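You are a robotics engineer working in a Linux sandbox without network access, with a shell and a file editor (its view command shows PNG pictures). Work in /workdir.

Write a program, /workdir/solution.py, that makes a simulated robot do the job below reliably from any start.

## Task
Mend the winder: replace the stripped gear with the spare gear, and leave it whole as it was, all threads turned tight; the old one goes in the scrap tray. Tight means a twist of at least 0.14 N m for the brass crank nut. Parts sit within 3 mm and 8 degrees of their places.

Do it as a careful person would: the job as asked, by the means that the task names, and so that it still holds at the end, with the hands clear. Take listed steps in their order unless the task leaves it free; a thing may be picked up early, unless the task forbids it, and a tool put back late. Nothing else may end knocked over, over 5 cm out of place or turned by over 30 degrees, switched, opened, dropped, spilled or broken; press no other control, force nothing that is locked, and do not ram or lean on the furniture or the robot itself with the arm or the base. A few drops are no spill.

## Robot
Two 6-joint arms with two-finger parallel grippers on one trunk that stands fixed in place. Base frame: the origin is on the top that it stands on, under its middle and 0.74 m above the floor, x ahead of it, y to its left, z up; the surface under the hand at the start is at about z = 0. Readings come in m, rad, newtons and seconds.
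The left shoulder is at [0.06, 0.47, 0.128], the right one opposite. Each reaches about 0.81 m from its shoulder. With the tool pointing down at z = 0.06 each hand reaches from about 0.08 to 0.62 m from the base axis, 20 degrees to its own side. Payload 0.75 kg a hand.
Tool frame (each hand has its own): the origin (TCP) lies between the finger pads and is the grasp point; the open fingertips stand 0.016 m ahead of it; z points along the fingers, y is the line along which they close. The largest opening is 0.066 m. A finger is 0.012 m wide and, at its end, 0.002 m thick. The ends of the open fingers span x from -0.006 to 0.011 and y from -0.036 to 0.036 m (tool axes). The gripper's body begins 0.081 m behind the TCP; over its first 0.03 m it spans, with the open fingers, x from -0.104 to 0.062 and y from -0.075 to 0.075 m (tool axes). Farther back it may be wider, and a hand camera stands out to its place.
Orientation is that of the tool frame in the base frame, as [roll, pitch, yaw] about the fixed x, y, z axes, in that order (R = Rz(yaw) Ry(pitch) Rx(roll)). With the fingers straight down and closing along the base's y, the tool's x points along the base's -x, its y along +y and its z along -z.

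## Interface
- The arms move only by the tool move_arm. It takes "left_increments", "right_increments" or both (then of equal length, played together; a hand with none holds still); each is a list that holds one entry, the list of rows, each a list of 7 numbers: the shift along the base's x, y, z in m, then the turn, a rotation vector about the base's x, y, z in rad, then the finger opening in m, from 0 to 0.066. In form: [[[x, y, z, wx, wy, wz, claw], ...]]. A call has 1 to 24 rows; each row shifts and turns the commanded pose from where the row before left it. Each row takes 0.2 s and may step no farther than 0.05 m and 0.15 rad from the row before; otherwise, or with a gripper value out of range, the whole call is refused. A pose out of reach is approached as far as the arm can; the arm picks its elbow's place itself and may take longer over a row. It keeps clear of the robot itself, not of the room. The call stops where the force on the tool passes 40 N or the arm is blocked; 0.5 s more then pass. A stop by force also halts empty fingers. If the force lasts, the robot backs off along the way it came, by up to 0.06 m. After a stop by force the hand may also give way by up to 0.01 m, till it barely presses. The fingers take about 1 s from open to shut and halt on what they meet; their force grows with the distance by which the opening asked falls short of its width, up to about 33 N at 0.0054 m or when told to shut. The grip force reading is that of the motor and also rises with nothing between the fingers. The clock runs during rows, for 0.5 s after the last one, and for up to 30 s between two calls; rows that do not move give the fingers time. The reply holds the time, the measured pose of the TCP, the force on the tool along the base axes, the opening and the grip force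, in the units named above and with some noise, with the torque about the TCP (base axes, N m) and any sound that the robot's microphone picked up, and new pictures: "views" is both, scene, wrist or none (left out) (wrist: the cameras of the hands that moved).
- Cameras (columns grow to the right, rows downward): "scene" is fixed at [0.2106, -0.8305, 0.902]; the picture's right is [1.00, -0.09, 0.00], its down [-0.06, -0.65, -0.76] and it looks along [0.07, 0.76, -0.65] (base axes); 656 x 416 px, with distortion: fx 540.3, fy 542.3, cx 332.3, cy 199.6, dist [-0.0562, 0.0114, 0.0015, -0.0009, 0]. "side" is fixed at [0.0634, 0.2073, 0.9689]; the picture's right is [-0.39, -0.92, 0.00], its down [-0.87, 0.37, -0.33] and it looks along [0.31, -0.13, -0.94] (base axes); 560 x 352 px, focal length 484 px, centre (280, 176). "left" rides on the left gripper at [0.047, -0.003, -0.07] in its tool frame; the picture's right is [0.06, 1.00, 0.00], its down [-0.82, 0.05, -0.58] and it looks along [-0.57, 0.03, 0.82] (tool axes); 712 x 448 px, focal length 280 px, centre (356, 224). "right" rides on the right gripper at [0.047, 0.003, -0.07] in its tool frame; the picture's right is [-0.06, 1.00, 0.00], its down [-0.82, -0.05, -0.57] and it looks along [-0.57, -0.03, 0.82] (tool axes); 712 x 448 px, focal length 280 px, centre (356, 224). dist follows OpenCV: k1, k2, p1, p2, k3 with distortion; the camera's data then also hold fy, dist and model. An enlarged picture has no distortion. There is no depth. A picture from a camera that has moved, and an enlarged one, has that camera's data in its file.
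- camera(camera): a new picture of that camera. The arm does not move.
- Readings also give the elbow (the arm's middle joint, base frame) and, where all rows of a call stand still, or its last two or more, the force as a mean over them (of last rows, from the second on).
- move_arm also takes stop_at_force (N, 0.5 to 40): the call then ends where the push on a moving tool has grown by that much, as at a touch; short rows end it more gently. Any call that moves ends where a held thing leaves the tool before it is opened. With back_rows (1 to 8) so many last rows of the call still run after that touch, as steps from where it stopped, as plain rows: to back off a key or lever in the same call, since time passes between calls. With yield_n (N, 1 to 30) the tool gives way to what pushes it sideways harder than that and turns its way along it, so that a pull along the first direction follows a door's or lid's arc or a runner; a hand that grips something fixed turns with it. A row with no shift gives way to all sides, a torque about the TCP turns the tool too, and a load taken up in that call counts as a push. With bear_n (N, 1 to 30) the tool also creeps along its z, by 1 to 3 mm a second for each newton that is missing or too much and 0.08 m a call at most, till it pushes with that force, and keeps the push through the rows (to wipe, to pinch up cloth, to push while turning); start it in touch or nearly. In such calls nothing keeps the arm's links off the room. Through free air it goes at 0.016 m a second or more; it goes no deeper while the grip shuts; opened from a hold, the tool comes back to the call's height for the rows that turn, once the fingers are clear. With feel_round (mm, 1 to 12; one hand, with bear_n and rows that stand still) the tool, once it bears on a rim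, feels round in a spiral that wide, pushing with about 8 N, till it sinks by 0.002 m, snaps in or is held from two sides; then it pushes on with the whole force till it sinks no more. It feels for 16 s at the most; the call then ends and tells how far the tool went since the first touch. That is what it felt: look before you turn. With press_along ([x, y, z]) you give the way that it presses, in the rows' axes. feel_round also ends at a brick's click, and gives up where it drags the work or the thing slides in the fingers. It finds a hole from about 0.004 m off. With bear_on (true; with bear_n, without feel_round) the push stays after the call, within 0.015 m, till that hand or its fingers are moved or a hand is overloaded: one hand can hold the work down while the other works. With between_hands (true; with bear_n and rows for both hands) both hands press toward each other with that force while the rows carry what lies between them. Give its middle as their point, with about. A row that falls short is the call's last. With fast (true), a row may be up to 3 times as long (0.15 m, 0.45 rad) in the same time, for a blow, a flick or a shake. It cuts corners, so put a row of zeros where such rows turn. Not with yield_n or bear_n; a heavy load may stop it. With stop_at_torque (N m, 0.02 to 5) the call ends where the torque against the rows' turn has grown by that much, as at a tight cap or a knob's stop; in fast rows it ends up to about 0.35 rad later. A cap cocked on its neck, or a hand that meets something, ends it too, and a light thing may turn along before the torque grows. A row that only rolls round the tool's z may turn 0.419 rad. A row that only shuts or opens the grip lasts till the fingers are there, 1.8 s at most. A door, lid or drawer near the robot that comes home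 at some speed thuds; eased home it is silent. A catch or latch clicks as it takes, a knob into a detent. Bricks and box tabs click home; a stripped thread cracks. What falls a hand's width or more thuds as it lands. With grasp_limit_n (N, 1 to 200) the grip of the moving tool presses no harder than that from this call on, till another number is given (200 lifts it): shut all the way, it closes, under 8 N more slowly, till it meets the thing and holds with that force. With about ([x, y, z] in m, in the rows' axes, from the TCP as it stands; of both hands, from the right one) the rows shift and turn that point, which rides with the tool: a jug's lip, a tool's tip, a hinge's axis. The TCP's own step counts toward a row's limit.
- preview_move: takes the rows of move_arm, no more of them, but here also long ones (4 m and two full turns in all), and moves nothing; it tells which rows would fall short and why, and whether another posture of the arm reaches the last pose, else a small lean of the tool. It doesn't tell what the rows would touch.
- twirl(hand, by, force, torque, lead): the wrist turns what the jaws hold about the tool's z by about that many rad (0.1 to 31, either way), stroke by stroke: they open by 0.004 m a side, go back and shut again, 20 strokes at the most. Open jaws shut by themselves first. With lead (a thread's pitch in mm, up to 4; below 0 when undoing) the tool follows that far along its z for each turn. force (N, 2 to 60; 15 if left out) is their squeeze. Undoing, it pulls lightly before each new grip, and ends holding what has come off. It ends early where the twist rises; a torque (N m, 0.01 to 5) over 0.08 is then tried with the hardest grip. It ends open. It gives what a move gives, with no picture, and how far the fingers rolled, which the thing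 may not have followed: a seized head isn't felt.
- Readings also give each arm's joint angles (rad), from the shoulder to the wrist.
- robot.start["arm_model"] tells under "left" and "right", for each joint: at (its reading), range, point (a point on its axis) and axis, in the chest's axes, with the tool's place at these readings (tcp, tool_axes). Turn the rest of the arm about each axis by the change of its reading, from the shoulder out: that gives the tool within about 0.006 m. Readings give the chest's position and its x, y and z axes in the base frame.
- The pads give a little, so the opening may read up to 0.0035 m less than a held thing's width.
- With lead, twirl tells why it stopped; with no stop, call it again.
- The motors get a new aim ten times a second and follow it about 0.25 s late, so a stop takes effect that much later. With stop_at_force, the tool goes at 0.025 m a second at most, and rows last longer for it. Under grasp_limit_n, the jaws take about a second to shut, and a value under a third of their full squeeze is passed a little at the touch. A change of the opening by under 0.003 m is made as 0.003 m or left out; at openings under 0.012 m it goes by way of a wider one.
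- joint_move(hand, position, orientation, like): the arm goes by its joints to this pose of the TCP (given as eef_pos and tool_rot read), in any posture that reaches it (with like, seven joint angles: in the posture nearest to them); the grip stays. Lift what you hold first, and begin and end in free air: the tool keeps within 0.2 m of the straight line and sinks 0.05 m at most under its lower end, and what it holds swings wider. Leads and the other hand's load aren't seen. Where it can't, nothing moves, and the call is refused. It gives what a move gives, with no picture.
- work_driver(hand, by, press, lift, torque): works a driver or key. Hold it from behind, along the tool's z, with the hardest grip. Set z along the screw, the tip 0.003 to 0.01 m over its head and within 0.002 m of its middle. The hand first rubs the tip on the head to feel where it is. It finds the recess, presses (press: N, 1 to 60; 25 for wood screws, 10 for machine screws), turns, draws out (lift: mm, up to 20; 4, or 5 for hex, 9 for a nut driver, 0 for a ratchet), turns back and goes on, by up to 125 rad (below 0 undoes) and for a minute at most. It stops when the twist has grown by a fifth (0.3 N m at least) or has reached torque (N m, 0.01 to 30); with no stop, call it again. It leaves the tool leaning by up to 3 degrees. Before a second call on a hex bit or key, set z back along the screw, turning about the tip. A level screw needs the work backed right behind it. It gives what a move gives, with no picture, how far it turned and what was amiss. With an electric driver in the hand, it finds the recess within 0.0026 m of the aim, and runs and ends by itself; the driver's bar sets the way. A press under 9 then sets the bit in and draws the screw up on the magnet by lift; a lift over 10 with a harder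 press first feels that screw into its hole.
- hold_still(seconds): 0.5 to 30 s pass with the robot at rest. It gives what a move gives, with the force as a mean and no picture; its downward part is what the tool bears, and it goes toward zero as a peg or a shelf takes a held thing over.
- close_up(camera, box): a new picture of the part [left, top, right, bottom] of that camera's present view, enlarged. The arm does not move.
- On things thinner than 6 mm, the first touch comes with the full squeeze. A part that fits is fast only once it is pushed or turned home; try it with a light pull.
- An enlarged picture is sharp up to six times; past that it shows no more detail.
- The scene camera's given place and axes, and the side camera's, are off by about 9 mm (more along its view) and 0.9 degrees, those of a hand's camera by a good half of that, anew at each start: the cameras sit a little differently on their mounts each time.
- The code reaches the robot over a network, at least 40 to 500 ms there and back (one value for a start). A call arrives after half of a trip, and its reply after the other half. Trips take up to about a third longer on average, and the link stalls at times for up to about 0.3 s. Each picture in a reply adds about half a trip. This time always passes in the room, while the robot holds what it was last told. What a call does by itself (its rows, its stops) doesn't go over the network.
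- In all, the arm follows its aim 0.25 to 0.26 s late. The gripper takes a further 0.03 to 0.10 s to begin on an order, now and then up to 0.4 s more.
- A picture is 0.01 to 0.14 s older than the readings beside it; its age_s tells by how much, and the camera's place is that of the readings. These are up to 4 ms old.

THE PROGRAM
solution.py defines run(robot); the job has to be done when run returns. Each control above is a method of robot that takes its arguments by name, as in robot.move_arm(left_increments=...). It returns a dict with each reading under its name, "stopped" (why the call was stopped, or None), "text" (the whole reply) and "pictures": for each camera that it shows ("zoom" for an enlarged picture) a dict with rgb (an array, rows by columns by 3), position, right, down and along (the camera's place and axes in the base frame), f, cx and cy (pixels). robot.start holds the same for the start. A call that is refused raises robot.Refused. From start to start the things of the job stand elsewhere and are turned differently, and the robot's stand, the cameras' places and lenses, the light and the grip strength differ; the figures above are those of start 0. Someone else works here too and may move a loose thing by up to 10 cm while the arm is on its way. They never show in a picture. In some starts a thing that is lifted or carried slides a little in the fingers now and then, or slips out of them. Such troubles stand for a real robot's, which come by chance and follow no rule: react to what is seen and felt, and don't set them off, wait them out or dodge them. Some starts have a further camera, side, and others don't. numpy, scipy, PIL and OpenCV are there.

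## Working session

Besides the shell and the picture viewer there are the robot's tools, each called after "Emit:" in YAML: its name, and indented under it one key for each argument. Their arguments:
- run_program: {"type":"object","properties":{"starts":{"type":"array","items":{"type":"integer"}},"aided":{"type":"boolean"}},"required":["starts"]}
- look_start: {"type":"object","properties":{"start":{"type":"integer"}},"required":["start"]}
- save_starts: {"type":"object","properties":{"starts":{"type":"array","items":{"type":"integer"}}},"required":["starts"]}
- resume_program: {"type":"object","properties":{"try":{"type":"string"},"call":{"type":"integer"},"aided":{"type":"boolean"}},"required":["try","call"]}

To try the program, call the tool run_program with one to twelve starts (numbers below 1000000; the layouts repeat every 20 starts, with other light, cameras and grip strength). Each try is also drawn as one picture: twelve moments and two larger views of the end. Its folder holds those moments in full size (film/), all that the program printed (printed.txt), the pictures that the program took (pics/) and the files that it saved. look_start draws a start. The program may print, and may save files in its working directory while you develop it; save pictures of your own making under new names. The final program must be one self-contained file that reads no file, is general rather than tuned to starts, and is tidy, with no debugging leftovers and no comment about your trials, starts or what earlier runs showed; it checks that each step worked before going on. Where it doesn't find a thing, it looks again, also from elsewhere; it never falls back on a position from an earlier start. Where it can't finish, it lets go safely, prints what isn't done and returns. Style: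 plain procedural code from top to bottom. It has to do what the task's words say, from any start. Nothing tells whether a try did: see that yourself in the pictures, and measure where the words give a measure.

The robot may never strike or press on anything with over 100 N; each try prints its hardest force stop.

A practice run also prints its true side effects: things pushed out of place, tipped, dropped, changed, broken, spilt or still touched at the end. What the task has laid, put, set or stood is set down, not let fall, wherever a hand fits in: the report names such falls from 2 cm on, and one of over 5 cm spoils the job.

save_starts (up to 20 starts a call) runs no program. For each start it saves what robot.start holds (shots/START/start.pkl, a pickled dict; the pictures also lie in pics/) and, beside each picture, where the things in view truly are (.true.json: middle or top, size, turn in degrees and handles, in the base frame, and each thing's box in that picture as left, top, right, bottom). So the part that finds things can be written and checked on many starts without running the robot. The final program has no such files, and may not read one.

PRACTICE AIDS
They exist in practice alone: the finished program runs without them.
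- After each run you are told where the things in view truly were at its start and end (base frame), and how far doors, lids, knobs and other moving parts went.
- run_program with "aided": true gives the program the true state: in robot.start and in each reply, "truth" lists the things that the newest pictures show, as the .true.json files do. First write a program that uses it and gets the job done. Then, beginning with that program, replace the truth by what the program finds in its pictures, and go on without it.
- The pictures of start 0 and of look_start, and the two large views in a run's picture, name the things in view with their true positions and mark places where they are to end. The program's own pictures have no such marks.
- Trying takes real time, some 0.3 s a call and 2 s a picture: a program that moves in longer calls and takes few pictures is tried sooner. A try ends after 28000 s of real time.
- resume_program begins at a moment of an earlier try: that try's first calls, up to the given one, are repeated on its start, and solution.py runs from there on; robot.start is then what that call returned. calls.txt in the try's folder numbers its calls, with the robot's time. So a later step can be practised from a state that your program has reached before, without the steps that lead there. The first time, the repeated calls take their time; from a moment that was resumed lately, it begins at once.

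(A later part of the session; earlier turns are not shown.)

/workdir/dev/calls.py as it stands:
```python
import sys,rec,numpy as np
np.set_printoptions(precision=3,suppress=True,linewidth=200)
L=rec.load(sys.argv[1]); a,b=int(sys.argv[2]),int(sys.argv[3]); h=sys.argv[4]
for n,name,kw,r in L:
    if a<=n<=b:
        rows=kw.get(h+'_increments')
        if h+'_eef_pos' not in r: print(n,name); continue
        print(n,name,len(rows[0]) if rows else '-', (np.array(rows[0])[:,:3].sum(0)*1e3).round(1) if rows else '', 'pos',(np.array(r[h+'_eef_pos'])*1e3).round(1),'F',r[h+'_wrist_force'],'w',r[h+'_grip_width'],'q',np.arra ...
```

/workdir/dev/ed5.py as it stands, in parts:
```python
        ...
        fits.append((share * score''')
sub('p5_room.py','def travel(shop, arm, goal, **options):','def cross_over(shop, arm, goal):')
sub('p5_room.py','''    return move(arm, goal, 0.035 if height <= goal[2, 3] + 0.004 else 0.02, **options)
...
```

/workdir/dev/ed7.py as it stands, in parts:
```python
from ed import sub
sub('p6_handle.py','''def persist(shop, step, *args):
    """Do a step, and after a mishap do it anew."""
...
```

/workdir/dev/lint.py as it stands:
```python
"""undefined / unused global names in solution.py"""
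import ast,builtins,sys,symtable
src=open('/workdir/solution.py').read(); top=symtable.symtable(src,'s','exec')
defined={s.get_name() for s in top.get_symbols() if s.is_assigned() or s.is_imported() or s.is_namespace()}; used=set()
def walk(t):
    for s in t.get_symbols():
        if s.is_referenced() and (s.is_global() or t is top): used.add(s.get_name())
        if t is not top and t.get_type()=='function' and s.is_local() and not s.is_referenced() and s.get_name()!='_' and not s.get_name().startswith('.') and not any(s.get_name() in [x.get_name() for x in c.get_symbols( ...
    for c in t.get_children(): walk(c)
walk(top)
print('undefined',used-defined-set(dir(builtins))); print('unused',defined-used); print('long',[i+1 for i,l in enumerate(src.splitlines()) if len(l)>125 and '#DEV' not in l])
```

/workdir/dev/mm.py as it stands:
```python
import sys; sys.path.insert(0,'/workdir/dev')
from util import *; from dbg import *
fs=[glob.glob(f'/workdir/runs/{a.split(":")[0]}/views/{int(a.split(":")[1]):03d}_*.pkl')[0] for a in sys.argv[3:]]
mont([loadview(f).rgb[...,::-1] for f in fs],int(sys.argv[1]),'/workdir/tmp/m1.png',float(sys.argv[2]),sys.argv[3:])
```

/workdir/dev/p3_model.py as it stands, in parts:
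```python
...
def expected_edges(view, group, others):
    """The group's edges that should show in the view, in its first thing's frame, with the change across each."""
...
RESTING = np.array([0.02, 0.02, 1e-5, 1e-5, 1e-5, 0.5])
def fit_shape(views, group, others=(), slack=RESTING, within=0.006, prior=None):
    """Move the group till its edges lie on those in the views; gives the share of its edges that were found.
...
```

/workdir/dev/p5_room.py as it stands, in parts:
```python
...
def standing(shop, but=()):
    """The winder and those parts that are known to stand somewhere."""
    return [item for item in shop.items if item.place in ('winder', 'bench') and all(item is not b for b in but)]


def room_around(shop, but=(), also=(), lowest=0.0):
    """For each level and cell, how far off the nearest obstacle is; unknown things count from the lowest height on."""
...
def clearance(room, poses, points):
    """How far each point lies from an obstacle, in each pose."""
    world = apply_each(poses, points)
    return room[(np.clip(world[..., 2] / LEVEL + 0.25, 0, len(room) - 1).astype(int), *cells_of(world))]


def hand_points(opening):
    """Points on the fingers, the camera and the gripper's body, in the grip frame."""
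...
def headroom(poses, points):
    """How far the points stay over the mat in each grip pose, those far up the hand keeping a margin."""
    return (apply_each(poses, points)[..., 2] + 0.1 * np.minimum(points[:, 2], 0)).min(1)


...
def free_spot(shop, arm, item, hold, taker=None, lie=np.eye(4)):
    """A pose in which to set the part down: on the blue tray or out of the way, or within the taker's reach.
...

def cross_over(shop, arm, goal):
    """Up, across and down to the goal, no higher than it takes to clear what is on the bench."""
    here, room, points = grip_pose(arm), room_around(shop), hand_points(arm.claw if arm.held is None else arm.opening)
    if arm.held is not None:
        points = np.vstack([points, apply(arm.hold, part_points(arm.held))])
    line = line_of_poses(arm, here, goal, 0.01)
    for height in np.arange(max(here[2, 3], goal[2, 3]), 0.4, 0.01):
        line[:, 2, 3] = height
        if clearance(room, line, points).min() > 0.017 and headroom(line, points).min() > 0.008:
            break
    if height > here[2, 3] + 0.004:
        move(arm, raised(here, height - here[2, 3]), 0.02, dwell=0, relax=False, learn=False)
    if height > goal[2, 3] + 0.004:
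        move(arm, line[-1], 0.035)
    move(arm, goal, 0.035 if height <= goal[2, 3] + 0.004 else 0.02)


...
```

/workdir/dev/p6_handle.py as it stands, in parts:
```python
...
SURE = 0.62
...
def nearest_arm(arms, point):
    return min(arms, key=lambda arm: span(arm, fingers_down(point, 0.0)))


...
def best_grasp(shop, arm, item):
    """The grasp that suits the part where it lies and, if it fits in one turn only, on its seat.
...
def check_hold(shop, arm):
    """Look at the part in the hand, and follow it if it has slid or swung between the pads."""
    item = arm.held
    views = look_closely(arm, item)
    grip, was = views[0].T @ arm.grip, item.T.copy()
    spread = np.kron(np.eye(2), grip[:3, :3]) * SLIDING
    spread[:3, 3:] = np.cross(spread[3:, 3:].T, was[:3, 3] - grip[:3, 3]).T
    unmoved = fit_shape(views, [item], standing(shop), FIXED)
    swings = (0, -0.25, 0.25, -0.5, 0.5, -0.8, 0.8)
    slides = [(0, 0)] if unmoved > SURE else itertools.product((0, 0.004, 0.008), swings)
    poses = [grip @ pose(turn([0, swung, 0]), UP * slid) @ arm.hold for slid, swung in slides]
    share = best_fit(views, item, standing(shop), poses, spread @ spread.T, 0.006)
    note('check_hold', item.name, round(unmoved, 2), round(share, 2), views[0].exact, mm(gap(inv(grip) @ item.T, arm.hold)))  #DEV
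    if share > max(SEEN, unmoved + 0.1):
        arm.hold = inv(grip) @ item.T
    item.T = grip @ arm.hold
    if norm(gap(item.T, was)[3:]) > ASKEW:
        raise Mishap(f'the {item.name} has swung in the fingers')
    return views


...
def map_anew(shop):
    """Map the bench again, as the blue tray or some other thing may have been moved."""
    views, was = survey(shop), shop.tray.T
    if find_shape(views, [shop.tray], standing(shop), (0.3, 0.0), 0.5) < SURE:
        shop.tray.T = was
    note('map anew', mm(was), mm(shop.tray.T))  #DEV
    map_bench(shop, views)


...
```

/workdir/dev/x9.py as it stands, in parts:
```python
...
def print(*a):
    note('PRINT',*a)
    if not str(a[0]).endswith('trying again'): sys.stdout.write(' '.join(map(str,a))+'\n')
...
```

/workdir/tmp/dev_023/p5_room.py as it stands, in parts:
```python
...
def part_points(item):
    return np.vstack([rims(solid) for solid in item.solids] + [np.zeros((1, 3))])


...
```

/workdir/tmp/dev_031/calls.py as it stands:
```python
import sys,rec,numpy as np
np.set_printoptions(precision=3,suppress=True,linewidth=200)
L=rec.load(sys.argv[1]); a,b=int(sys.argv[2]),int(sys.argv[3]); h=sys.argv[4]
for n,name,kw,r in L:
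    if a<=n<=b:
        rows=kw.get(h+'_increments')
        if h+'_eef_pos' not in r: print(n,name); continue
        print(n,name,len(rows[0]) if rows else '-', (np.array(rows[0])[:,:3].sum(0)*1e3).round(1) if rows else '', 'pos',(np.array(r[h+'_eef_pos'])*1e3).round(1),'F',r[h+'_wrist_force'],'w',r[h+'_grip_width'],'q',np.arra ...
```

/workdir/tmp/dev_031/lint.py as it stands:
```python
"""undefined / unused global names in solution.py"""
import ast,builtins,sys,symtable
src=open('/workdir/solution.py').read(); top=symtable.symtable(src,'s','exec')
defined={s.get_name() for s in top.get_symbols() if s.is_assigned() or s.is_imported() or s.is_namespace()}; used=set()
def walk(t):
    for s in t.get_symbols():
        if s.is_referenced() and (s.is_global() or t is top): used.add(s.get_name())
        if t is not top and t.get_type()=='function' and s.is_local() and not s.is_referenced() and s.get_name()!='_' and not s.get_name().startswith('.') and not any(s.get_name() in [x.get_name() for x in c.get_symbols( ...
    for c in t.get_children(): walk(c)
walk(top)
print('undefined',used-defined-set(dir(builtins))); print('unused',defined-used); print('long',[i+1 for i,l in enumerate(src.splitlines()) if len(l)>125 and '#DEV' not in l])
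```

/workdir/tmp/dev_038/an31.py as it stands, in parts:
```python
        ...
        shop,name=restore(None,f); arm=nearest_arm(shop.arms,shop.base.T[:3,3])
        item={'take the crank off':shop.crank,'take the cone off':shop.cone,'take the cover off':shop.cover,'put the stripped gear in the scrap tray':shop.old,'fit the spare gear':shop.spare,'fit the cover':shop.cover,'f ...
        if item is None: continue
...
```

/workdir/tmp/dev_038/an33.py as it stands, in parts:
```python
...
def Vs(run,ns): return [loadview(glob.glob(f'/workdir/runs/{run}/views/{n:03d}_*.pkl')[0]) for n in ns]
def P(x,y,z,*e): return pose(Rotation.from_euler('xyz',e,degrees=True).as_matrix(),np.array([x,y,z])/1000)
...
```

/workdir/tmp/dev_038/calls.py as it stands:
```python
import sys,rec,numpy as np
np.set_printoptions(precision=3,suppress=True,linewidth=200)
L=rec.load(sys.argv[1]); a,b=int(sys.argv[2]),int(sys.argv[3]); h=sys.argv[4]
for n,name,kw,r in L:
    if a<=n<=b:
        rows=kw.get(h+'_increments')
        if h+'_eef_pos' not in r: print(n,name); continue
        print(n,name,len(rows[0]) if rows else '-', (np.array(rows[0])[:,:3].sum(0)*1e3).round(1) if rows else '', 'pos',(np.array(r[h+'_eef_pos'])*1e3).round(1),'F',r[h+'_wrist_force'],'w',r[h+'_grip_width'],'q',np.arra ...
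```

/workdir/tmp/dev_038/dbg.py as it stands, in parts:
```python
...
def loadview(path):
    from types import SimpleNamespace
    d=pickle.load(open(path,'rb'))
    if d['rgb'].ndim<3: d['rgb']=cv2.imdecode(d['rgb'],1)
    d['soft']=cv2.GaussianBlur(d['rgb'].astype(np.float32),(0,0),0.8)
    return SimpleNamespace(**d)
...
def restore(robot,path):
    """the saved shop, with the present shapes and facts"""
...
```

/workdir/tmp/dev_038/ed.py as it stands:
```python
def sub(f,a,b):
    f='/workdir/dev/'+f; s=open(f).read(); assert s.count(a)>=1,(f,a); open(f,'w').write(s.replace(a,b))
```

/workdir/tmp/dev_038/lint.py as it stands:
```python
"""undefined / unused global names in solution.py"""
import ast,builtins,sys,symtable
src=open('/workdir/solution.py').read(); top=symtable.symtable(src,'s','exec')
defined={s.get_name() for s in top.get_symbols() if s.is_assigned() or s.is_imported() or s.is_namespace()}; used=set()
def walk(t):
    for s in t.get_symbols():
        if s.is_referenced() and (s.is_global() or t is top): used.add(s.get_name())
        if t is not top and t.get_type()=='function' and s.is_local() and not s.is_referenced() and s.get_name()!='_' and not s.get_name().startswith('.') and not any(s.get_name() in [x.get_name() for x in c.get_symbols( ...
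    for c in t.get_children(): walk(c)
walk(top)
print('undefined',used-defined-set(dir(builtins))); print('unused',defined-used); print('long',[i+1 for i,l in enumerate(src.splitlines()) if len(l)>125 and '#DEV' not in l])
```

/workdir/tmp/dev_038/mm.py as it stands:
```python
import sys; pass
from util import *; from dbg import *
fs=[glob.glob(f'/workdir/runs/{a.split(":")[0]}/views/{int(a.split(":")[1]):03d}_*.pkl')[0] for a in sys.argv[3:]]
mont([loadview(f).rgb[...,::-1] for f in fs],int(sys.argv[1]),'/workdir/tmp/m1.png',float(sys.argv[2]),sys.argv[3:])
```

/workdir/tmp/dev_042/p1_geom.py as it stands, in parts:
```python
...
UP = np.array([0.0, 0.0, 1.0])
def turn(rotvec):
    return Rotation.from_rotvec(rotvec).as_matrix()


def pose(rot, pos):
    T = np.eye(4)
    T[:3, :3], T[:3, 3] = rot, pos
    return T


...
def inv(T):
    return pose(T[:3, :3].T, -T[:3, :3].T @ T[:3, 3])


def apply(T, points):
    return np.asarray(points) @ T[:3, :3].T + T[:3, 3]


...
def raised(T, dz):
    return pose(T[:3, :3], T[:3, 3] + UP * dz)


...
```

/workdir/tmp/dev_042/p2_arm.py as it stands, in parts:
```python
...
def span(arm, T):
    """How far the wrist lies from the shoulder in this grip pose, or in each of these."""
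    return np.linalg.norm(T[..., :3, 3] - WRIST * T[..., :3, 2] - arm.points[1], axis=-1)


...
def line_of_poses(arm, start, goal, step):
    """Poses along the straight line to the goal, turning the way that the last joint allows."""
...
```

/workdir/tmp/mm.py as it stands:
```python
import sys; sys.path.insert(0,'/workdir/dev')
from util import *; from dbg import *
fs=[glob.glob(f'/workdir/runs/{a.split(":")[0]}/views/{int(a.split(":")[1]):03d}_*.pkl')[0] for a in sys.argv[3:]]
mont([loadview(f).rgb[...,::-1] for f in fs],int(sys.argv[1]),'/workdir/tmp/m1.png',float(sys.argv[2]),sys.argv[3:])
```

```bash
cd /workdir/dev; cat > an52.py <<'EOF'
from an33 import *
shop,_=restore(None,'/workdir/runs/045_start66/s735.pkl')
was=shop.tray.T.copy(); new=P(391,538,0,0,0,81.6)
for f in sorted(glob.glob('/workdir/runs/044_start66/views/*.pkl')):
    n=int(f.split('/')[-1][:3])
    if 'Z.pkl' in f or not (55<n<62 or 144<n<147 or 178<n<232): continue
    v=loadview(f); out=[]
    for T in (was,new):
        shop.tray.T=T.copy(); k=len(expected_edges(v,[shop.tray],[]).points)
        s=fit_shape([v],[shop.tray],[],RESTING,0.012) if k>20 else 0
        out.append(f'{k:4d} {s:.2f} {mm(shop.tray.T)}')
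    print(f.split('/')[-1],*out)
EOF
python3 an52.py
```

```text
057_approach.pkl    0 0.00 [325.9 436.2 0.0 | -0.0 -0.0 76.2]    0 0.00 [391.0 538.0 0.0 | 0.0 0.0 81.6]
058_pick_up.pkl    0 0.00 [325.9 436.2 0.0 | -0.0 -0.0 76.2]    0 0.00 [391.0 538.0 0.0 | 0.0 0.0 81.6]
059_check_hold.pkl  150 0.88 [325.9 435.6 0.0 | -0.0 -0.0 76.2]  158 0.06 [385.1 538.4 -0.0 | 0.0 -0.0 80.7]
060_approach.pkl    0 0.00 [325.9 436.2 0.0 | -0.0 -0.0 76.2]    0 0.00 [391.0 538.0 0.0 | 0.0 0.0 81.6]
145_approach.pkl  177 0.93 [325.7 435.8 0.0 | -0.0 -0.0 76.1]  164 0.04 [384.9 538.9 -0.0 | 0.0 -0.0 81.0]
146_pick_up.pkl  114 0.83 [326.0 435.5 0.0 | -0.0 0.0 76.1]  152 0.09 [389.2 532.9 0.0 | -0.0 -0.0 85.0]
179_approach.pkl   73 0.89 [327.4 440.8 0.0 | -0.0 -0.0 75.9]   52 0.01 [391.4 537.3 -0.0 | 0.0 0.0 75.7]
181_pick_up.pkl   72 0.67 [329.0 444.1 0.0 | -0.0 -0.0 74.9]   50 0.22 [388.6 544.7 0.0 | 0.0 -0.0 69.1]
183_check_hold.pkl  188 0.94 [326.0 435.9 0.0 | -0.0 -0.0 76.1]  242 0.02 [388.9 536.3 0.0 | 0.0 -0.0 83.2]
185_measure_shank.pkl    0 0.00 [325.9 436.2 0.0 | -0.0 -0.0 76.2]    0 0.00 [391.0 538.0 0.0 | 0.0 0.0 81.6]
187_approach.pkl  168 0.93 [325.8 436.4 0.0 | -0.0 -0.0 76.0]  204 0.02 [390.3 535.5 0.0 | 0.0 -0.0 80.1]
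189_pick_up.pkl  157 0.90 [325.8 437.0 0.0 | -0.0 -0.0 76.0]  196 0.01 [392.8 536.6 0.0 | -0.0 -0.0 80.7]
191_check_hold.pkl    7 0.00 [325.9 436.2 0.0 | -0.0 -0.0 76.2]    0 0.00 [391.0 538.0 0.0 | 0.0 0.0 81.6]
193_check_hold.pkl    1 0.00 [325.9 436.2 0.0 | -0.0 -0.0 76.2]    0 0.00 [391.0 538.0 0.0 | 0.0 0.0 81.6]
195_fit_on.pkl    4 0.00 [325.9 436.2 0.0 | -0.0 -0.0 76.2]    0 0.00 [391.0 538.0 0.0 | 0.0 0.0 81.6]
197_measure_shank.pkl    0 0.00 [325.9 436.2 0.0 | -0.0 -0.0 76.2]    0 0.00 [391.0 538.0 0.0 | 0.0 0.0 81.6]
199_approach.pkl    0 0.00 [325.9 436.2 0.0 | -0.0 -0.0 76.2]    0 0.00 [391.0 538.0 0.0 | 0.0 0.0 81.6]
201_pick_up.pkl    0 0.00 [325.9 436.2 0.0 | -0.0 -0.0 76.2]    0 0.00 [391.0 538.0 0.0 | 0.0 0.0 81.6]
203_look_around.pkl    0 0.00 [325.9 436.2 0.0 | -0.0 -0.0 76.2]    0 0.00 [391.0 538.0 0.0 | 0.0 0.0 81.6]
204_look_around.pkl   38 0.80 [325.9 436.0 0.0 | -0.0 -0.0 76.1]    0 0.00 [391.0 538.0 0.0 | 0.0 0.0 81.6]
205_look_around.pkl   68 0.88 [326.7 436.0 0.0 | -0.0 0.0 76.0]   19 0.00 [391.0 538.0 0.0 | 0.0 0.0 81.6]
206_look_around.pkl    0 0.00 [325.9 436.2 0.0 | -0.0 -0.0 76.2]    0 0.00 [391.0 538.0 0.0 | 0.0 0.0 81.6]
208_look_around.pkl   40 0.79 [324.7 436.8 0.0 | -0.0 -0.0 76.2]    0 0.00 [391.0 538.0 0.0 | 0.0 0.0 81.6]
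210_look_around.pkl   70 0.88 [326.7 436.4 0.0 | -0.0 -0.0 76.0]   19 0.00 [391.0 538.0 0.0 | 0.0 0.0 81.6]
212_measure_shank.pkl    0 0.00 [325.9 436.2 0.0 | -0.0 -0.0 76.2]    0 0.00 [391.0 538.0 0.0 | 0.0 0.0 81.6]
214_approach.pkl    0 0.00 [325.9 436.2 0.0 | -0.0 -0.0 76.2]    0 0.00 [391.0 538.0 0.0 | 0.0 0.0 81.6]
216_pick_up.pkl    0 0.00 [325.9 436.2 0.0 | -0.0 -0.0 76.2]    0 0.00 [391.0 538.0 0.0 | 0.0 0.0 81.6]
218_check_hold.pkl  152 0.31 [318.9 422.6 0.0 | -0.0 -0.0 89.7]   83 0.62 [386.9 538.9 0.0 | 0.0 0.0 80.5]
220_check_hold.pkl  157 0.02 [322.8 431.4 0.0 | -0.0 -0.0 76.9]   34 0.50 [384.5 540.2 -0.0 | 0.0 0.0 81.9]
222_measure_shank.pkl    0 0.00 [325.9 436.2 0.0 | -0.0 -0.0 76.2]    0 0.00 [391.0 538.0 0.0 | 0.0 0.0 81.6]
224_approach.pkl  168 0.02 [330.1 433.0 0.0 | -0.0 -0.0 76.8]  149 0.89 [391.0 538.3 -0.0 | -0.0 -0.0 81.5]
226_measure_shank.pkl    0 0.00 [325.9 436.2 0.0 | -0.0 -0.0 76.2]    0 0.00 [391.0 538.0 0.0 | 0.0 0.0 81.6]
228_approach.pkl  143 0.25 [318.3 421.2 0.0 | -0.0 -0.0 90.0]   83 0.67 [388.9 538.9 -0.0 | 0.0 -0.0 81.1]
230_pick_up.pkl  122 0.16 [317.1 426.3 0.0 | -0.0 -0.0 86.9]   25 0.61 [391.2 539.5 0.0 | -0.0 0.0 81.7]
```

```bash
cd /workdir/dev; sed -n 510,537p ../runs/044_start66/out.txt | cut -c1-220; python3 calls.py 044_start66 714 726 left 2>&1 | cut -c1-220; python3 mm.py 3 0.6 044_start66:216 044_start66:218 044_start66:220
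```

```text
707 v212 sight winder 0.87 True [371.2 89.0 0.0 | 0.0 -0.0 -132.0] d [0.1 -0.1 -0.0 | -0.0 0.0 -0.0]
707 v212     apart [371.2 89.0 0.0 | 0.0 -0.0 -132.0] [0.6 0.4 16.0 | -0.0 0.0 0.2] [50.4 0.4 16.0 | 0.0 -0.0 0.4]
708 v213 shank large gear [(0.78, np.float64(0.0)), (0.53, np.float64(-10.4)), (0.87, np.float64(3.5))]
708 v213 grasp left crank 3.4 [38.0 0.4 23.0 | -180.0 0.0 -172.5] [110.9 136.9 23.0 | 180.0 -0.0 98.3]
712 v215   free crank 0.95 [110.1 174.9 -0.5 | 0.4 -0.1 -89.1]
712 v215 sight crank 0.96 True [110.0 175.0 -0.0 | 0.0 0.0 -89.2] d [0.0 0.2 0.0 | 0.0 -0.0 0.0]
714 v215   settled 0 [0.1 -0.6 0.0 | 0.2 0.0 0.1]
715 v215 width crank 16.6
717 v217   free crank 0.97 [109.8 174.7 -0.4 | 0.8 -0.6 -89.5]
717 v217 in fingers crank 0.95 [-0.4 -0.0 -0.0 | -0.0 0.0 -0.3]
717 v217 hold crank [38.1 5.0 23.0 | -179.9 0.0 -172.1]
718 v217 lifted crank [-0.5 0.9 19.4 | -0.1 0.1 0.0] 16.6
723 v219   fits [(0.97, '[353.5 399.2 5.2 | -0.0 -25.3 2.7]'), (0.97, '[353.6 399.1 5.5 | -0.0 -25.6 2.6]'), (0.97, '[353.6 399.1 5.6 | 0.1 -25.6 2.7]')]
723 v219 check_hold crank 0.14 0.97 True [-13.9 -3.4 24.1 | 2.4 -24.3 -2.8]
723 v219 PRINT the crank has swung in the fingers; trying again
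723 v219 MISHAP the crank has swung in the fingers
728 v221   fits [(0.97, '[335.5 399.5 25.4 | -0.5 0.5 -29.9]')]
728 v221 check_hold crank 0.97 0.97 True [0.2 -0.0 -0.2 | 0.3 0.3 0.3]
729 v221 set_down crank [335.0 400.0 5.0 | 0.0 0.0 -30.0] 2.7
730 v221   dip 0.022 0.0 1.07 33.3
731 v221   dip 0.022 0.0 0.42 32.2
732 v221   dip 0.022 0.0 0.26 32.1
732 v221  stands -4.3
734 v221 PRINT the crank lay askew in the fingers; trying again
734 v221 MISHAP the crank lay askew in the fingers
739 v222 sight winder 0.87 True [371.0 89.1 0.0 | 0.0 -0.0 -132.0] d [-0.2 0.1 -0.0 | 0.0 0.0 0.0]
739 v222     apart [371.1 89.1 0.0 | 0.0 -0.0 -132.0] [0.6 0.3 16.0 | -0.0 0.0 0.2] [50.4 0.3 16.0 | 0.0 -0.0 3.9]
740 v223 shank large gear [(0.88, np.float64(-3.3)), (0.81, np.float64(-5.0)), (0.52, np.float64(10.7))]
714 move_arm 7 [  0.3  -2.7 -24.9] pos [117.7 139.5  35.4] F [1.0, -4.4, -0.1] w 0.04 q [ 1.407  0.157  2.059 -0.016  0.976 -0.033] 
715 move_arm 2 [0. 0. 0.] pos [117.2 139.3  35.4] F [0.6, -1.0, 1.0] w 0.0166 q [ 1.407  0.157  2.059 -0.012  0.976 -0.035] 
716 move_arm 1 [0. 0. 0.] pos [117.3 139.4  35.5] F [-0.4, -0.7, 0.1] w 0.0166 q [ 1.407  0.155  2.059 -0.012  0.976 -0.035] 
717 close_up
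718 move_arm 7 [-0.2 -0.2 19.8] pos [116.6 140.1  54.9] F [-1.9, 5.9, -2.0] w 0.0166 q [ 1.407  0.115  2.037 -0.01   1.037 -0.037] 
719 move_arm 2 [-0.3 -1.6 22.8] pos [115.8 139.8  69.7] F [0.3, 2.3, -9.9] w 0.0166 q [ 1.408  0.093  2.011 -0.01   1.091 -0.037] 
720 move_arm 16 [259.3 263.1  -4.9] pos [370.8 397.5  72.3] F [-7.5, 0.7, -2.9] w 0.0163 q [0.229 0.037 2.073 0.002 1.077 0.339] 
721 move_arm 4 [ 2.7  0.3 -9. ] pos [377.  398.8  68.5] F [0.6, 0.8, 3.5] w 0.0163 q [ 0.223  0.049  2.072 -0.003  1.045  0.337] 
722 move_arm 1 [0. 0. 0.] pos [377.  398.8  68.5] F [0.3, 0.9, 2.5] w 0.0163 q [ 0.223  0.049  2.072 -0.003  1.045  0.337] 
723 close_up
724 move_arm 9 [-0.2  0.5 47.4] pos [376.1 398.5 111.1] F [-2.5, -1.1, -2.7] w 0.0163 q [ 0.223 -0.016  1.991 -0.002  1.199  0.335] 
725 move_arm 11 [  1.3 -24.2   1.3] pos [378.2 375.4 111.7] F [-8.1, 3.7, -3.9] w 0.0163 q [ 0.333  0.284  1.66  -0.075  1.662 -0.112] 
726 move_arm 5 [  0.9   0.  -37.4] pos [378.3 374.5  74.4] F [0.4, 0.0, -2.2] w 0.0163 q [ 0.337  0.333  1.721 -0.075  1.548 -0.099] 
```

View /workdir/tmp/m1.png

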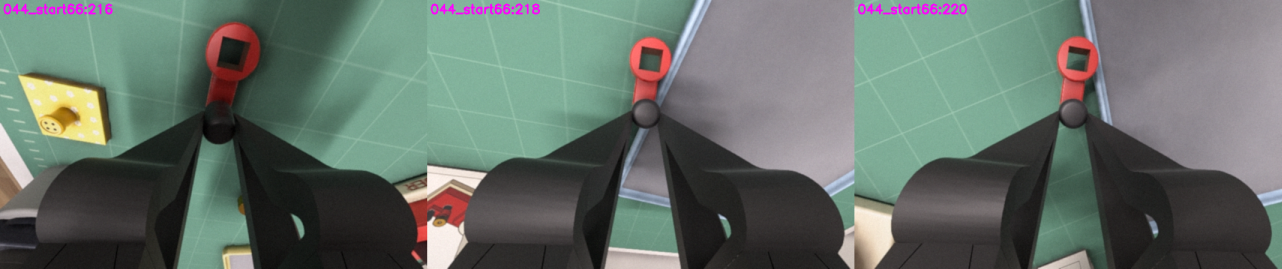

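```bash
cd /workdir/dev; cat p2_arm.py
```

```text
from p1_geom import *
from dbg import note, keep, mm, checkpoint, stat
#---8<---

# ---------------------------------------------------------------- the arms
# The motors' readings are some millimetres and degrees off. Every hand picture that shows the grid refines a
# linear model of that error. Each joint sags under the arm's weight and stops short of its command by its
# friction; the commands make up for both, and end in the middle of the friction's band, where nothing creeps.

JOINTS = [0, 1, 3, 4, 5, 6]
TIP = upright(0.0, 0.0, 0.016)
WIDE = 0.066
WRIST = 0.216
LINK = 0.303
LONGEST = 0.592
FRICTION = np.array([2.8, 10, 4.3, 2.3, 3.8, 3.3]) * 1e-3
SCATTER = np.array([0.6] * 3 + [2.0] * 3) * 1e-3
SAG = np.array([0, 0.052, 0.02, 0, 0, 0])
ERROR_SIZE = np.array([0.025] * 6 + [0.002] * 3 + [0.01] * 3 + [0.008] * 3 + [0.008] * 3 + [0.04] * 4)
ERROR_DRIFT = np.array([0] * 6 + [1e-4] * 3 + [4e-4] * 3 + [0] * 10)


def tool_reading(reply, name):
    return pose(Rotation.from_euler('xyz', reply[name + '_tool_rot']).as_matrix(), reply[name + '_eef_pos'])


def make_arm(robot, name, mat):
    start = robot.start
    model, chest = start['arm_model'][name], pose(np.transpose(start['chest axes']), start['chest position'])
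    tool = pose(chest[:3, :3] @ np.transpose(model['tool_axes']), apply(chest, model['tcp']))
    arm = Record(robot=robot, name=name, mat=mat, zero=np.array(model['at'])[JOINTS], zero_tool=tool,
                 limits=np.array(model['range'])[JOINTS], points=apply(chest, model['point'])[JOINTS],
                 axes=unit(np.array(model['axis'])[JOINTS] @ chest[:3, :3].T),
                 claw=WIDE, error=np.zeros(len(ERROR_SIZE)), sightings=[], held=None, hold=None, width=0.0,
                 mount=inv(tool_reading(start, name)) @ given_pose(start['pictures'][name]))
    take_readings(arm, start)
    arm.command = chain(arm, at_rest(arm, arm.q))[0]
    return arm


def chain(arm, q):
    """The tool's pose as read at these joint angles, and each joint's place and axis."""
    T, points, axes = np.eye(4), [], []
    for point, axis, rot in zip(arm.points, arm.axes, turn(arm.axes * (q - arm.zero)[:, None])):
        points.append(apply(T, point))
        axes.append(T[:3, :3] @ axis)
        T = T @ pose(rot, point - rot @ point)
    return T @ arm.zero_tool, np.array(points), np.array(axes)


def jacobian(points, axes, at):
    return np.vstack([np.cross(axes, at - points).T, axes.T])


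def at_rest(arm, q):
    """The joint command under which the arm would rest at q if it had no friction."""
    _, points, axes = chain(arm, q)
    return q - SAG * np.sum(np.cross(points[4] - points, -UP) * axes, 1)


def friction_at(arm, q):
    """How far each joint stops short of its command; that grows with its load."""
    return FRICTION + 0.4 * np.abs(at_rest(arm, q) - q)


def error_terms(T, points, axes):
    """How the grip's pose answers to joint offsets, the hand's and the stand's seat, and the links' sag."""
    J, rot, none = jacobian(points, axes, T[:3, 3]), T[:3, :3], np.zeros((3, 3))
    lever = np.sum(np.cross((points[4] + T[:3, 3]) / 2 - points, -UP) * axes, 1)
    return np.hstack([J, np.block([[rot, none], [none, rot]]), np.eye(6)[:, :3],
                      jacobian(np.zeros((3, 3)), np.eye(3), T[:3, 3]), (J * lever)[:, 1:5]])


def true_grip(arm, q):
    T, points, axes = chain(arm, q)
    T = T @ TIP
    return moved(T, error_terms(T, points, axes) @ arm.error), points, axes


def solve_joints(arm, goal, q, forward=true_grip):
    """Joint angles near q that bring the grip (or, with forward=chain, the tool as read) to the goal."""
    for _ in range(60):
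        T, points, axes = forward(arm, q)
        miss, J = gap(goal, T), jacobian(points, axes, T[:3, 3])
        if np.abs(miss).max() < 2e-5:
            break
        step = np.linalg.solve(J.T @ J + 1e-5 * np.eye(6), J.T @ miss)
        q = q + step * min(1.0, 0.3 / np.abs(step).max())
    return q


def take_readings(arm, reply):
    arm.q = solve_joints(arm, tool_reading(reply, arm.name), np.array(reply[arm.name + '_joint angles'])[JOINTS], chain)
    arm.opening = reply[arm.name + '_grip_width']


def grip_pose(arm):
    return true_grip(arm, arm.q)[0]


def learn_error(arm, q, camera, covariance):
    T, points, axes = chain(arm, q)
    T, seen = T @ TIP, camera @ arm.grip
    lever = np.eye(6)
    lever[:3, 3:] = np.cross(np.eye(3), seen[:3, 3] - camera[:3, 3]).T
    noise = lever @ covariance @ lever.T + np.diag([1.5e-4] * 3 + [8e-4] * 3) ** 2
    terms, doubt = error_terms(T, points, axes), arm.doubt + np.diag(ERROR_DRIFT ** 2)
    spread, news = terms @ doubt @ terms.T + noise, gap(seen, T) - terms @ arm.error
    if news @ np.linalg.solve(spread, news) > 400:
        arm.doubt = doubt + np.diag(10 * ERROR_DRIFT) ** 2
        return False
    gain = doubt @ terms.T @ np.linalg.inv(spread)
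    arm.error, arm.doubt = arm.error + gain @ news, doubt - gain @ terms @ doubt
    return True


def hand_view(arm, reply):
    """The hand camera's picture in a reply, with the camera's true pose."""
    picture = reply['pictures'][arm.name]
    view = make_view(picture, grip_pose(arm) @ inv(arm.grip), arm.opening, arm.grip)
    found = grid_pose(view, arm.mat.phase)
    if found is not None:
        arm.sightings.append((arm.q, *found))
        if learn_error(arm, arm.q, *found):
            sharp = np.diag(found[1])[:3].max() < 3e-4 ** 2
            view.T, view.exact = found[0] if sharp else grip_pose(arm) @ inv(arm.grip), True
    view.given = given_pose(picture)
    return view


def look(arm):
    view = hand_view(arm, send(arm, [arm.command], views='wrist'))
    if arm.held is not None:
        arm.held.T = view.T @ arm.grip @ arm.hold
    keep(view)  #DEV
    return view


def enlarge(arm, view, point, size):
    """An enlarged picture of what lies within size of the point, the hand not having moved since the view."""
    h, w = view.rgb.shape[:2]
    half = np.array([w / h, 1.0]) * np.clip(view.f * size / apply(inv(view.T), point)[2], h / 12, h / 2.2)
    middle = np.clip(project(view, point), half, np.array([w, h]) - half)
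    box = [int(round(v)) for v in np.r_[middle - half, middle + half]]
    picture = arm.robot.close_up(camera=arm.name, box=box)['pictures']['zoom']
    return keep(make_view(picture, view.T @ inv(view.given) @ given_pose(picture), view.opening, view.grip))  #DEV
    return make_view(picture, view.T @ inv(view.given) @ given_pose(picture), view.opening, view.grip)


def has_dropped(arm):
    return arm.held is not None and arm.opening < max(arm.width - 0.005, arm.width / 3)


def send(arm, commands, claws=None, **options):
    """Play these commanded tool poses, one a row."""
    claws = [arm.claw] * len(commands) if claws is None else claws
    rows, previous = [], arm.command
    for command, claw in zip(commands, claws):
        step = gap(command, previous)
        rolling = norm(step[:3]) < 1e-6 and norm(np.cross(step[3:], command[:3, 2])) < 1e-4
        parts = int(max(norm(step[:3]) / 0.048, norm(step[3:]) / (0.41 if rolling else 0.145))) + 1
        for left in range(parts, 0, -1):
            row = (step / parts if rolling else gap(command, arm.command) / left)
            row = np.r_[row[:3].round(4), row[3:].round(3)]
            rows.append([*map(float, row), float(np.clip(claw, 0, WIDE))])
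            arm.command = moved(arm.command, row)
        previous = command
    arm.claw = claws[-1]
    for first in range(0, len(rows), 24):
        reply = arm.robot.move_arm(**{arm.name + '_increments': [rows[first:first + 24]]}, **options)
        take_readings(arm, reply)
        if reply['stopped']:
            arm.command = chain(arm, at_rest(arm, arm.q))[0]
            if 'stop_at_torque' in options and 'torque' in reply['stopped']:
                return reply
            raise Mishap(f'the {arm.name} arm was stopped: {reply["stopped"]}')
        if has_dropped(arm):
            raise Mishap(f'the {arm.held.name} has left the fingers')
    return reply


def span(arm, T):
    """How far the wrist lies from the shoulder in this grip pose, or in each of these."""
    return np.linalg.norm(T[..., :3, 3] - WRIST * T[..., :3, 2] - arm.points[1], axis=-1)


def bearing(arm, T):
    return np.arctan2(T[..., 1, 3] - arm.points[1][1], T[..., 0, 3] - arm.points[1][0])


def twist(arm, T):
    """The last joint's turn in this grip pose."""
    return wrap(heading_of(T) - bearing(arm, T))


def within_reach(arm, T):
    """The pose, leaning outward if the arm would be too short for it."""
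    axis = np.cross(T[:3, 3] - arm.points[1], UP)
    for lean in np.arange(0, 0.7, 0.004):
        leaning = pose(turn(unit(axis) * lean) @ T[:3, :3], T[:3, 3])
        if span(arm, leaning) < LONGEST:
            return leaning
    raise Failed(f'the {arm.name} arm cannot reach {T[:3, 3].round(2)}')


def line_of_poses(arm, start, goal, step):
    """Poses along the straight line to the goal, turning the way that the last joint allows."""
    spin = wrap(bearing(arm, goal) - bearing(arm, start)) + twist(arm, goal) - twist(arm, start)
    rest = gap(goal, pose(turn(UP * spin) @ start[:3, :3], start[:3, 3]))
    count = int(max(norm(rest[:3]) / step, (abs(spin) + norm(rest[3:])) / min(0.13, 12 * step))) + 1
    return np.array([pose(turn(UP * spin * (s - 1)) @ turn(rest[3:] * s) @ turn(UP * spin) @ start[:3, :3],
                          start[:3, 3] + s * rest[:3]) for s in np.arange(1, count + 1) / count])


def follow(arm, path, learn=True, relax=True, dwell=1, least=0.001, **options):
    """Take the joints along the path, and from where they end learn how far the command has drifted."""
    mark, way, orders = path[0], np.zeros(6), []
    for i, q in enumerate(path[1:]):
        ahead = path[min(i + 3, len(path) - 1)] - mark
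        going = np.abs(ahead) > least
        way = np.where(going, np.sign(ahead), way)
        if i == 0:
            orders.append(at_rest(arm, mark) + way * friction_at(arm, mark))
        mark = np.where(going, q, mark)
        orders.append(at_rest(arm, mark) + way * friction_at(arm, mark))
    orders += orders[-1:] * dwell + [at_rest(arm, mark)] * relax
    reply = send(arm, [chain(arm, order)[0] for order in orders], **options)
    stat(arm, path, mark, way, learn, relax, dwell)  #DEV
    if learn:
        miss, went = arm.q - mark, (arm.q - path[0]) * way
        band = np.where(way == 0, friction_at(arm, mark), 0)
        drift = np.where((way == 0) | (went > 0.002), 0.5, 0.8) * (miss - np.clip(miss, -band, band))
        arm.command = chain(arm, orders[-1] + drift)[0]
    return reply


def move(arm, goal, step=0.025, **options):
    """Take the grip straight to the goal, by at most step a row."""
    path = [arm.q]
    for T in line_of_poses(arm, grip_pose(arm), goal, step):
        path.append(solve_joints(arm, within_reach(arm, T), path[-1]))
    return follow(arm, np.array(path), **options)


def settle(arm, goal, across=0.0006, angle=0.015):
    """Bring the grip about this near to the goal, stirring as few joints as will do."""
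    goal = within_reach(arm, goal)
    for attempt in range(12):
        allowed = np.array([across, across, 0.001] + [angle] * 3) * (1 + 0.12 * max(attempt - 2, 0))
        T, points, axes = true_grip(arm, arm.q)
        miss, J = gap(goal, T) / allowed, jacobian(points, axes, T[:3, 3])
        if max(norm(miss[:2]), abs(miss[2]), norm(miss[3:])) < 1:
            break
        if attempt > 1 and T[2, 3] > goal[2, 3] + 0.005:
            raise Mishap(f'something is in the way of the {arm.name} hand')
        scatter, best = np.linalg.solve(J, np.diag(SCATTER)), None
        for used in map(np.array, itertools.product((False, True), repeat=6)):
            A = J * used / allowed[:, None]
            change = np.linalg.solve(A.T @ A + np.eye(6), A.T @ miss)
            left = np.abs(miss - A @ change)
            cost = np.sum((A @ scatter) ** 2) + np.sum(left ** 2) + 60 * np.sum(np.maximum(left - 0.55, 0))
            if used.any() and (best is None or cost < best[0]):
                best = cost, change
        follow(arm, np.array([arm.q, arm.q + best[1]]), least=1e-5)
    note('  settled', attempt, mm(gap(grip_pose(arm), goal)))  #DEV


def swing(arm, q, dz):
    """The joint angles after the shoulder alone has raised the grip by dz."""
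    T, points, axes = true_grip(arm, q)
    return q + np.eye(6)[1] * dz / jacobian(points, axes, T[:3, 3])[2, 1]


def over(arm, goal, height):
    """The pose from which the shoulder alone lowers the grip by height to the goal."""
    return true_grip(arm, swing(arm, solve_joints(arm, within_reach(arm, goal), arm.q), height))[0]


def dip(arm, angle=0.022, wiggle=0.0):
    """Lower the grip by the shoulder alone, which presses gently and straight; tells whether it went."""
    before, step = arm.q, unit(swing(arm, arm.q, -0.01) - arm.q) * angle
    rolls = np.outer([0.5, 1, 0.8, 0.1, -0.6, -1, -0.7, 0] if wiggle else [], wiggle * np.eye(6)[5])
    follow(arm, before + np.vstack([np.linspace(0 * step, step, 4), step + rolls]), learn=False, least=1e-5)
    note('  dip', angle, wiggle, round((arm.q - before) @ step / angle ** 2, 2), round(grip_pose(arm)[2, 3] * 1e3, 1))  #DEV
    return (arm.q - before) @ step > 0.3 * angle ** 2


def set_fingers(arm, opening, **options):
    return send(arm, [arm.command] * 2, [opening] * 2, **options)


def find_fingers(arm, views):
    """Find the fingers in these views of the hand's camera, and learn the arm's error anew."""
    arm.grip, share = fit_grip(views, inv(arm.mount) @ TIP)
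    note('fingers', arm.name, round(share, 2), mm(gap(arm.grip, inv(arm.mount) @ TIP)))  #DEV
    arm.error, arm.doubt = np.zeros(len(ERROR_SIZE)), np.diag(ERROR_SIZE ** 2)
    for sighting in arm.sightings:
        learn_error(arm, *sighting)
    for view in views:
        view.grip = arm.grip
    return share


def calibrate_hands(arms):
    """Find each hand's fingers in its camera, and tie the mat's grid to the base frame."""
    waves = np.zeros(2, complex)
    for arm in arms:
        picture = arm.robot.start['pictures'][arm.name]
        find_fingers(arm, [make_view(picture, np.eye(4), arm.opening)])
        view = make_view(picture, grip_pose(arm) @ inv(arm.grip))
        found = grid_pose(view, np.zeros(2))
        if found is not None:
            waves += np.exp(2j * np.pi / GRID * gap(grip_pose(arm), found[0] @ arm.grip)[:2])
    arms[0].mat.phase = np.angle(waves) * GRID / (2 * np.pi)
    return [hand_view(arm, arm.robot.start) for arm in arms]
```

```bash
cd /workdir/dev; cp -r /workdir/dev /workdir/tmp/dev_045 2>/dev/null; cat > ed8.py <<'EOF'
from ed import sub
sub('p5_room.py','''    """Up, across and down to the goal, no higher than it takes to clear what is on the bench."""
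''','''    """Up, across and down to the goal, high enough to clear what is on the bench even if a held part swings."""
''')
sub('p5_room.py','''    if arm.held is not None:
        points = np.vstack([points, apply(arm.hold, part_points(arm.held))])
''','''    for swung in (-0.6, 0, 0.6) if arm.held is not None else ():
        points = np.vstack([points, apply(slipped(arm, 0.005, swung), part_points(arm.held))])
''')
sub('p5_room.py','''def cross_over(shop, arm, goal):
''','''def slipped(arm, slid, swung):
    """The held part's pose in the grip once it has slid and swung by so much between the pads."""
    return pose(turn([0, swung, 0]), UP * slid) @ arm.hold


def cross_over(shop, arm, goal):
''')
sub('p6_handle.py','''    poses = [grip @ pose(turn([0, swung, 0]), UP * slid) @ arm.hold for slid, swung in slides]
''','''    poses = [grip @ slipped(arm, slid, swung) for slid, swung in slides]
''')
sub('p6_handle.py','''standing(shop), (0.3, 0.0), 0.5) < SURE:
        shop.tray.T = was''','''standing(shop), was[:2, 3], 0.2) < SURE:
        shop.tray.T = was''')
EOF
PYTHONPATH=. python3 ed8.py; cat > an53.py <<'EOF'
# offline: heights of carries with and without the swing envelope; map_anew on the moved tray
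from an33 import *
import p5_room, p6_handle
def heights(shop,arm,here,goal,swings,slid):
    room, points = room_around(shop), hand_points(arm.held.width)
    for swung in swings: points = np.vstack([points, apply(slipped(arm, slid, swung), part_points(arm.held))])
    line = line_of_poses(arm, here, goal, 0.01)
    for height in np.arange(max(here[2, 3], goal[2, 3]), 0.4, 0.01):
        line[:, 2, 3] = height
        if clearance(room, line, points).min() > 0.017 and headroom(line, points).min() > 0.008: break
    return round(height*1e3), round(span(arm,line).max(),3)
for run in ('044_start66','044_start47','044_start75','044_start41'):
  for f in sorted(glob.glob(f'/workdir/runs/{run}/s*.pkl'),key=lambda f:len(f)):
    if 'stat' in f: continue
    shop,name=restore(None,f)
    for key,item in (('crank off',shop.crank),('cone off',shop.cone),('cover off',shop.cover)):
        if key in name:
            arm=nearest_arm(shop.arms,shop.base.T[:3,3]); g=best_grasp(shop,arm,item); arm.held,arm.hold=item,inv(g.T); item.place='hand'
            spot=free_spot(shop,arm,item,arm.hold); here=raised(item.T@g.T,0.02+item.entries[0]); goal=raised(spot,0.02)@g.T
            print(run,name,round(here[2,3]*1e3),heights(shop,arm,here,goal,(0,),0),heights(shop,arm,here,goal,(-.6,0,.6),.005))
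shop,_=restore(None,'/workdir/runs/045_start66/s735.pkl')
vs=Vs('045_start66',range(17,27)); p6_handle.survey=lambda shop: vs
map_anew(shop); arm=shop.arms[0]; shop.crank.T=P(335,400,0,0,0,-30)
g=best_grasp(shop,arm,shop.crank); print(g.cost,mm(g.T))
arm.held,arm.hold=shop.crank,inv(g.T); shop.crank.place='hand'; print(mm(free_spot(shop,arm,shop.crank,arm.hold)))
EOF
python3 an53.py
```

```text
044_start66 take the cover off 94 (134, np.float64(0.532)) (154, np.float64(0.54))
044_start66 take the crank off 92 (92, np.float64(0.524)) (102, np.float64(0.528))
044_start66 take the cone off 149 (149, np.float64(0.533)) (169, np.float64(0.543))
044_start47 take the cover off 94 (144, np.float64(0.496)) (174, np.float64(0.511))
044_start47 take the cone off 149 (149, np.float64(0.513)) (169, np.float64(0.523))
044_start47 take the crank off 91 (91, np.float64(0.408)) (111, np.float64(0.417))
044_start75 take the crank off 91 (91, np.float64(0.43)) (111, np.float64(0.439))
044_start75 take the cone off 149 (159, np.float64(0.54)) (169, np.float64(0.545))
044_start75 take the cover off 94 (114, np.float64(0.489)) (144, np.float64(0.502))
044_start41 take the cone off 149 (149, np.float64(0.422)) (169, np.float64(0.434))
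044_start41 take the crank off 91 (91, np.float64(0.525)) (111, np.float64(0.532))
044_start41 take the cover off 94 (144, np.float64(0.438)) (174, np.float64(0.455))
map anew [325.9 436.2 0.0 | -0.0 -0.0 76.2] [389.9 538.5 0.0 | -0.0 0.0 81.6]
3.830875655282634 [36.1 -2.8 23.0 | 180.0 0.0 112.5]
[425.0 490.0 5.0 | 0.0 0.0 60.0]
```

```bash
cd /workdir/dev; python3 build.py final; python3 lint.py | grep -v "unused local"; awk 'length>120' ../solution.py | wc -l; wc -l ../solution.py; grep -nE "DEV|note\(|open\(|pickle|truth|import " ../solution.py; cp ../solution.py ../tmp/final_046.py; diff ../tmp/final_043.py ../solution.py
```

```text
1888 lines
undefined set()
unused {'run'}
long []
0
1888 ../solution.py
7:import itertools
8:from types import SimpleNamespace as Record
10:import cv2
11:import numpy as np
12:from scipy.ndimage import gaussian_filter, map_coordinates
13:from scipy.spatial.transform import Rotation
675c675
<     return np.vstack([rims(solid) for solid in item.solids] + [np.zeros((1, 3))])
---
>     return np.vstack([rims(solid) for solid in item.solids] + [rims(item.solids[0]).mean(0)])
1118a1119,1123
> def slipped(arm, slid, swung):
>     """The held part's pose in the grip once it has slid and swung by so much between the pads."""
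>     return pose(turn([0, swung, 0]), UP * slid) @ arm.hold
> 
> 
1120c1125
<     """Up, across and down to the goal, no higher than it takes to clear what is on the bench."""
---
>     """Up, across and down to the goal, high enough to clear what is on the bench even if a held part swings."""
1122,1123c1127,1128
<     if arm.held is not None:
<         points = np.vstack([points, apply(arm.hold, part_points(arm.held))])
---
>     for swung in (-0.6, 0, 0.6) if arm.held is not None else ():
>         points = np.vstack([points, apply(slipped(arm, 0.005, swung), part_points(arm.held))])
1522c1527
<     poses = [grip @ pose(turn([0, swung, 0]), UP * slid) @ arm.hold for slid, swung in slides]
---
>     poses = [grip @ slipped(arm, slid, swung) for slid, swung in slides]
1659a1665,1672
> def map_anew(shop):
>     """Map the bench again, as the blue tray or some other thing may have been moved."""
>     views, was = survey(shop), shop.tray.T
>     if find_shape(views, [shop.tray], standing(shop), was[:2, 3], 0.2) < SURE:
>         shop.tray.T = was
>     map_bench(shop, views)
> 
> 
1662c1675
<     for attempt in range(12):
---
>     for attempt in range(13):
1665a1679,1680
>             if attempt in (3, 6, 9) and all(arm.held is None for arm in shop.arms):
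>                 map_anew(shop)
```

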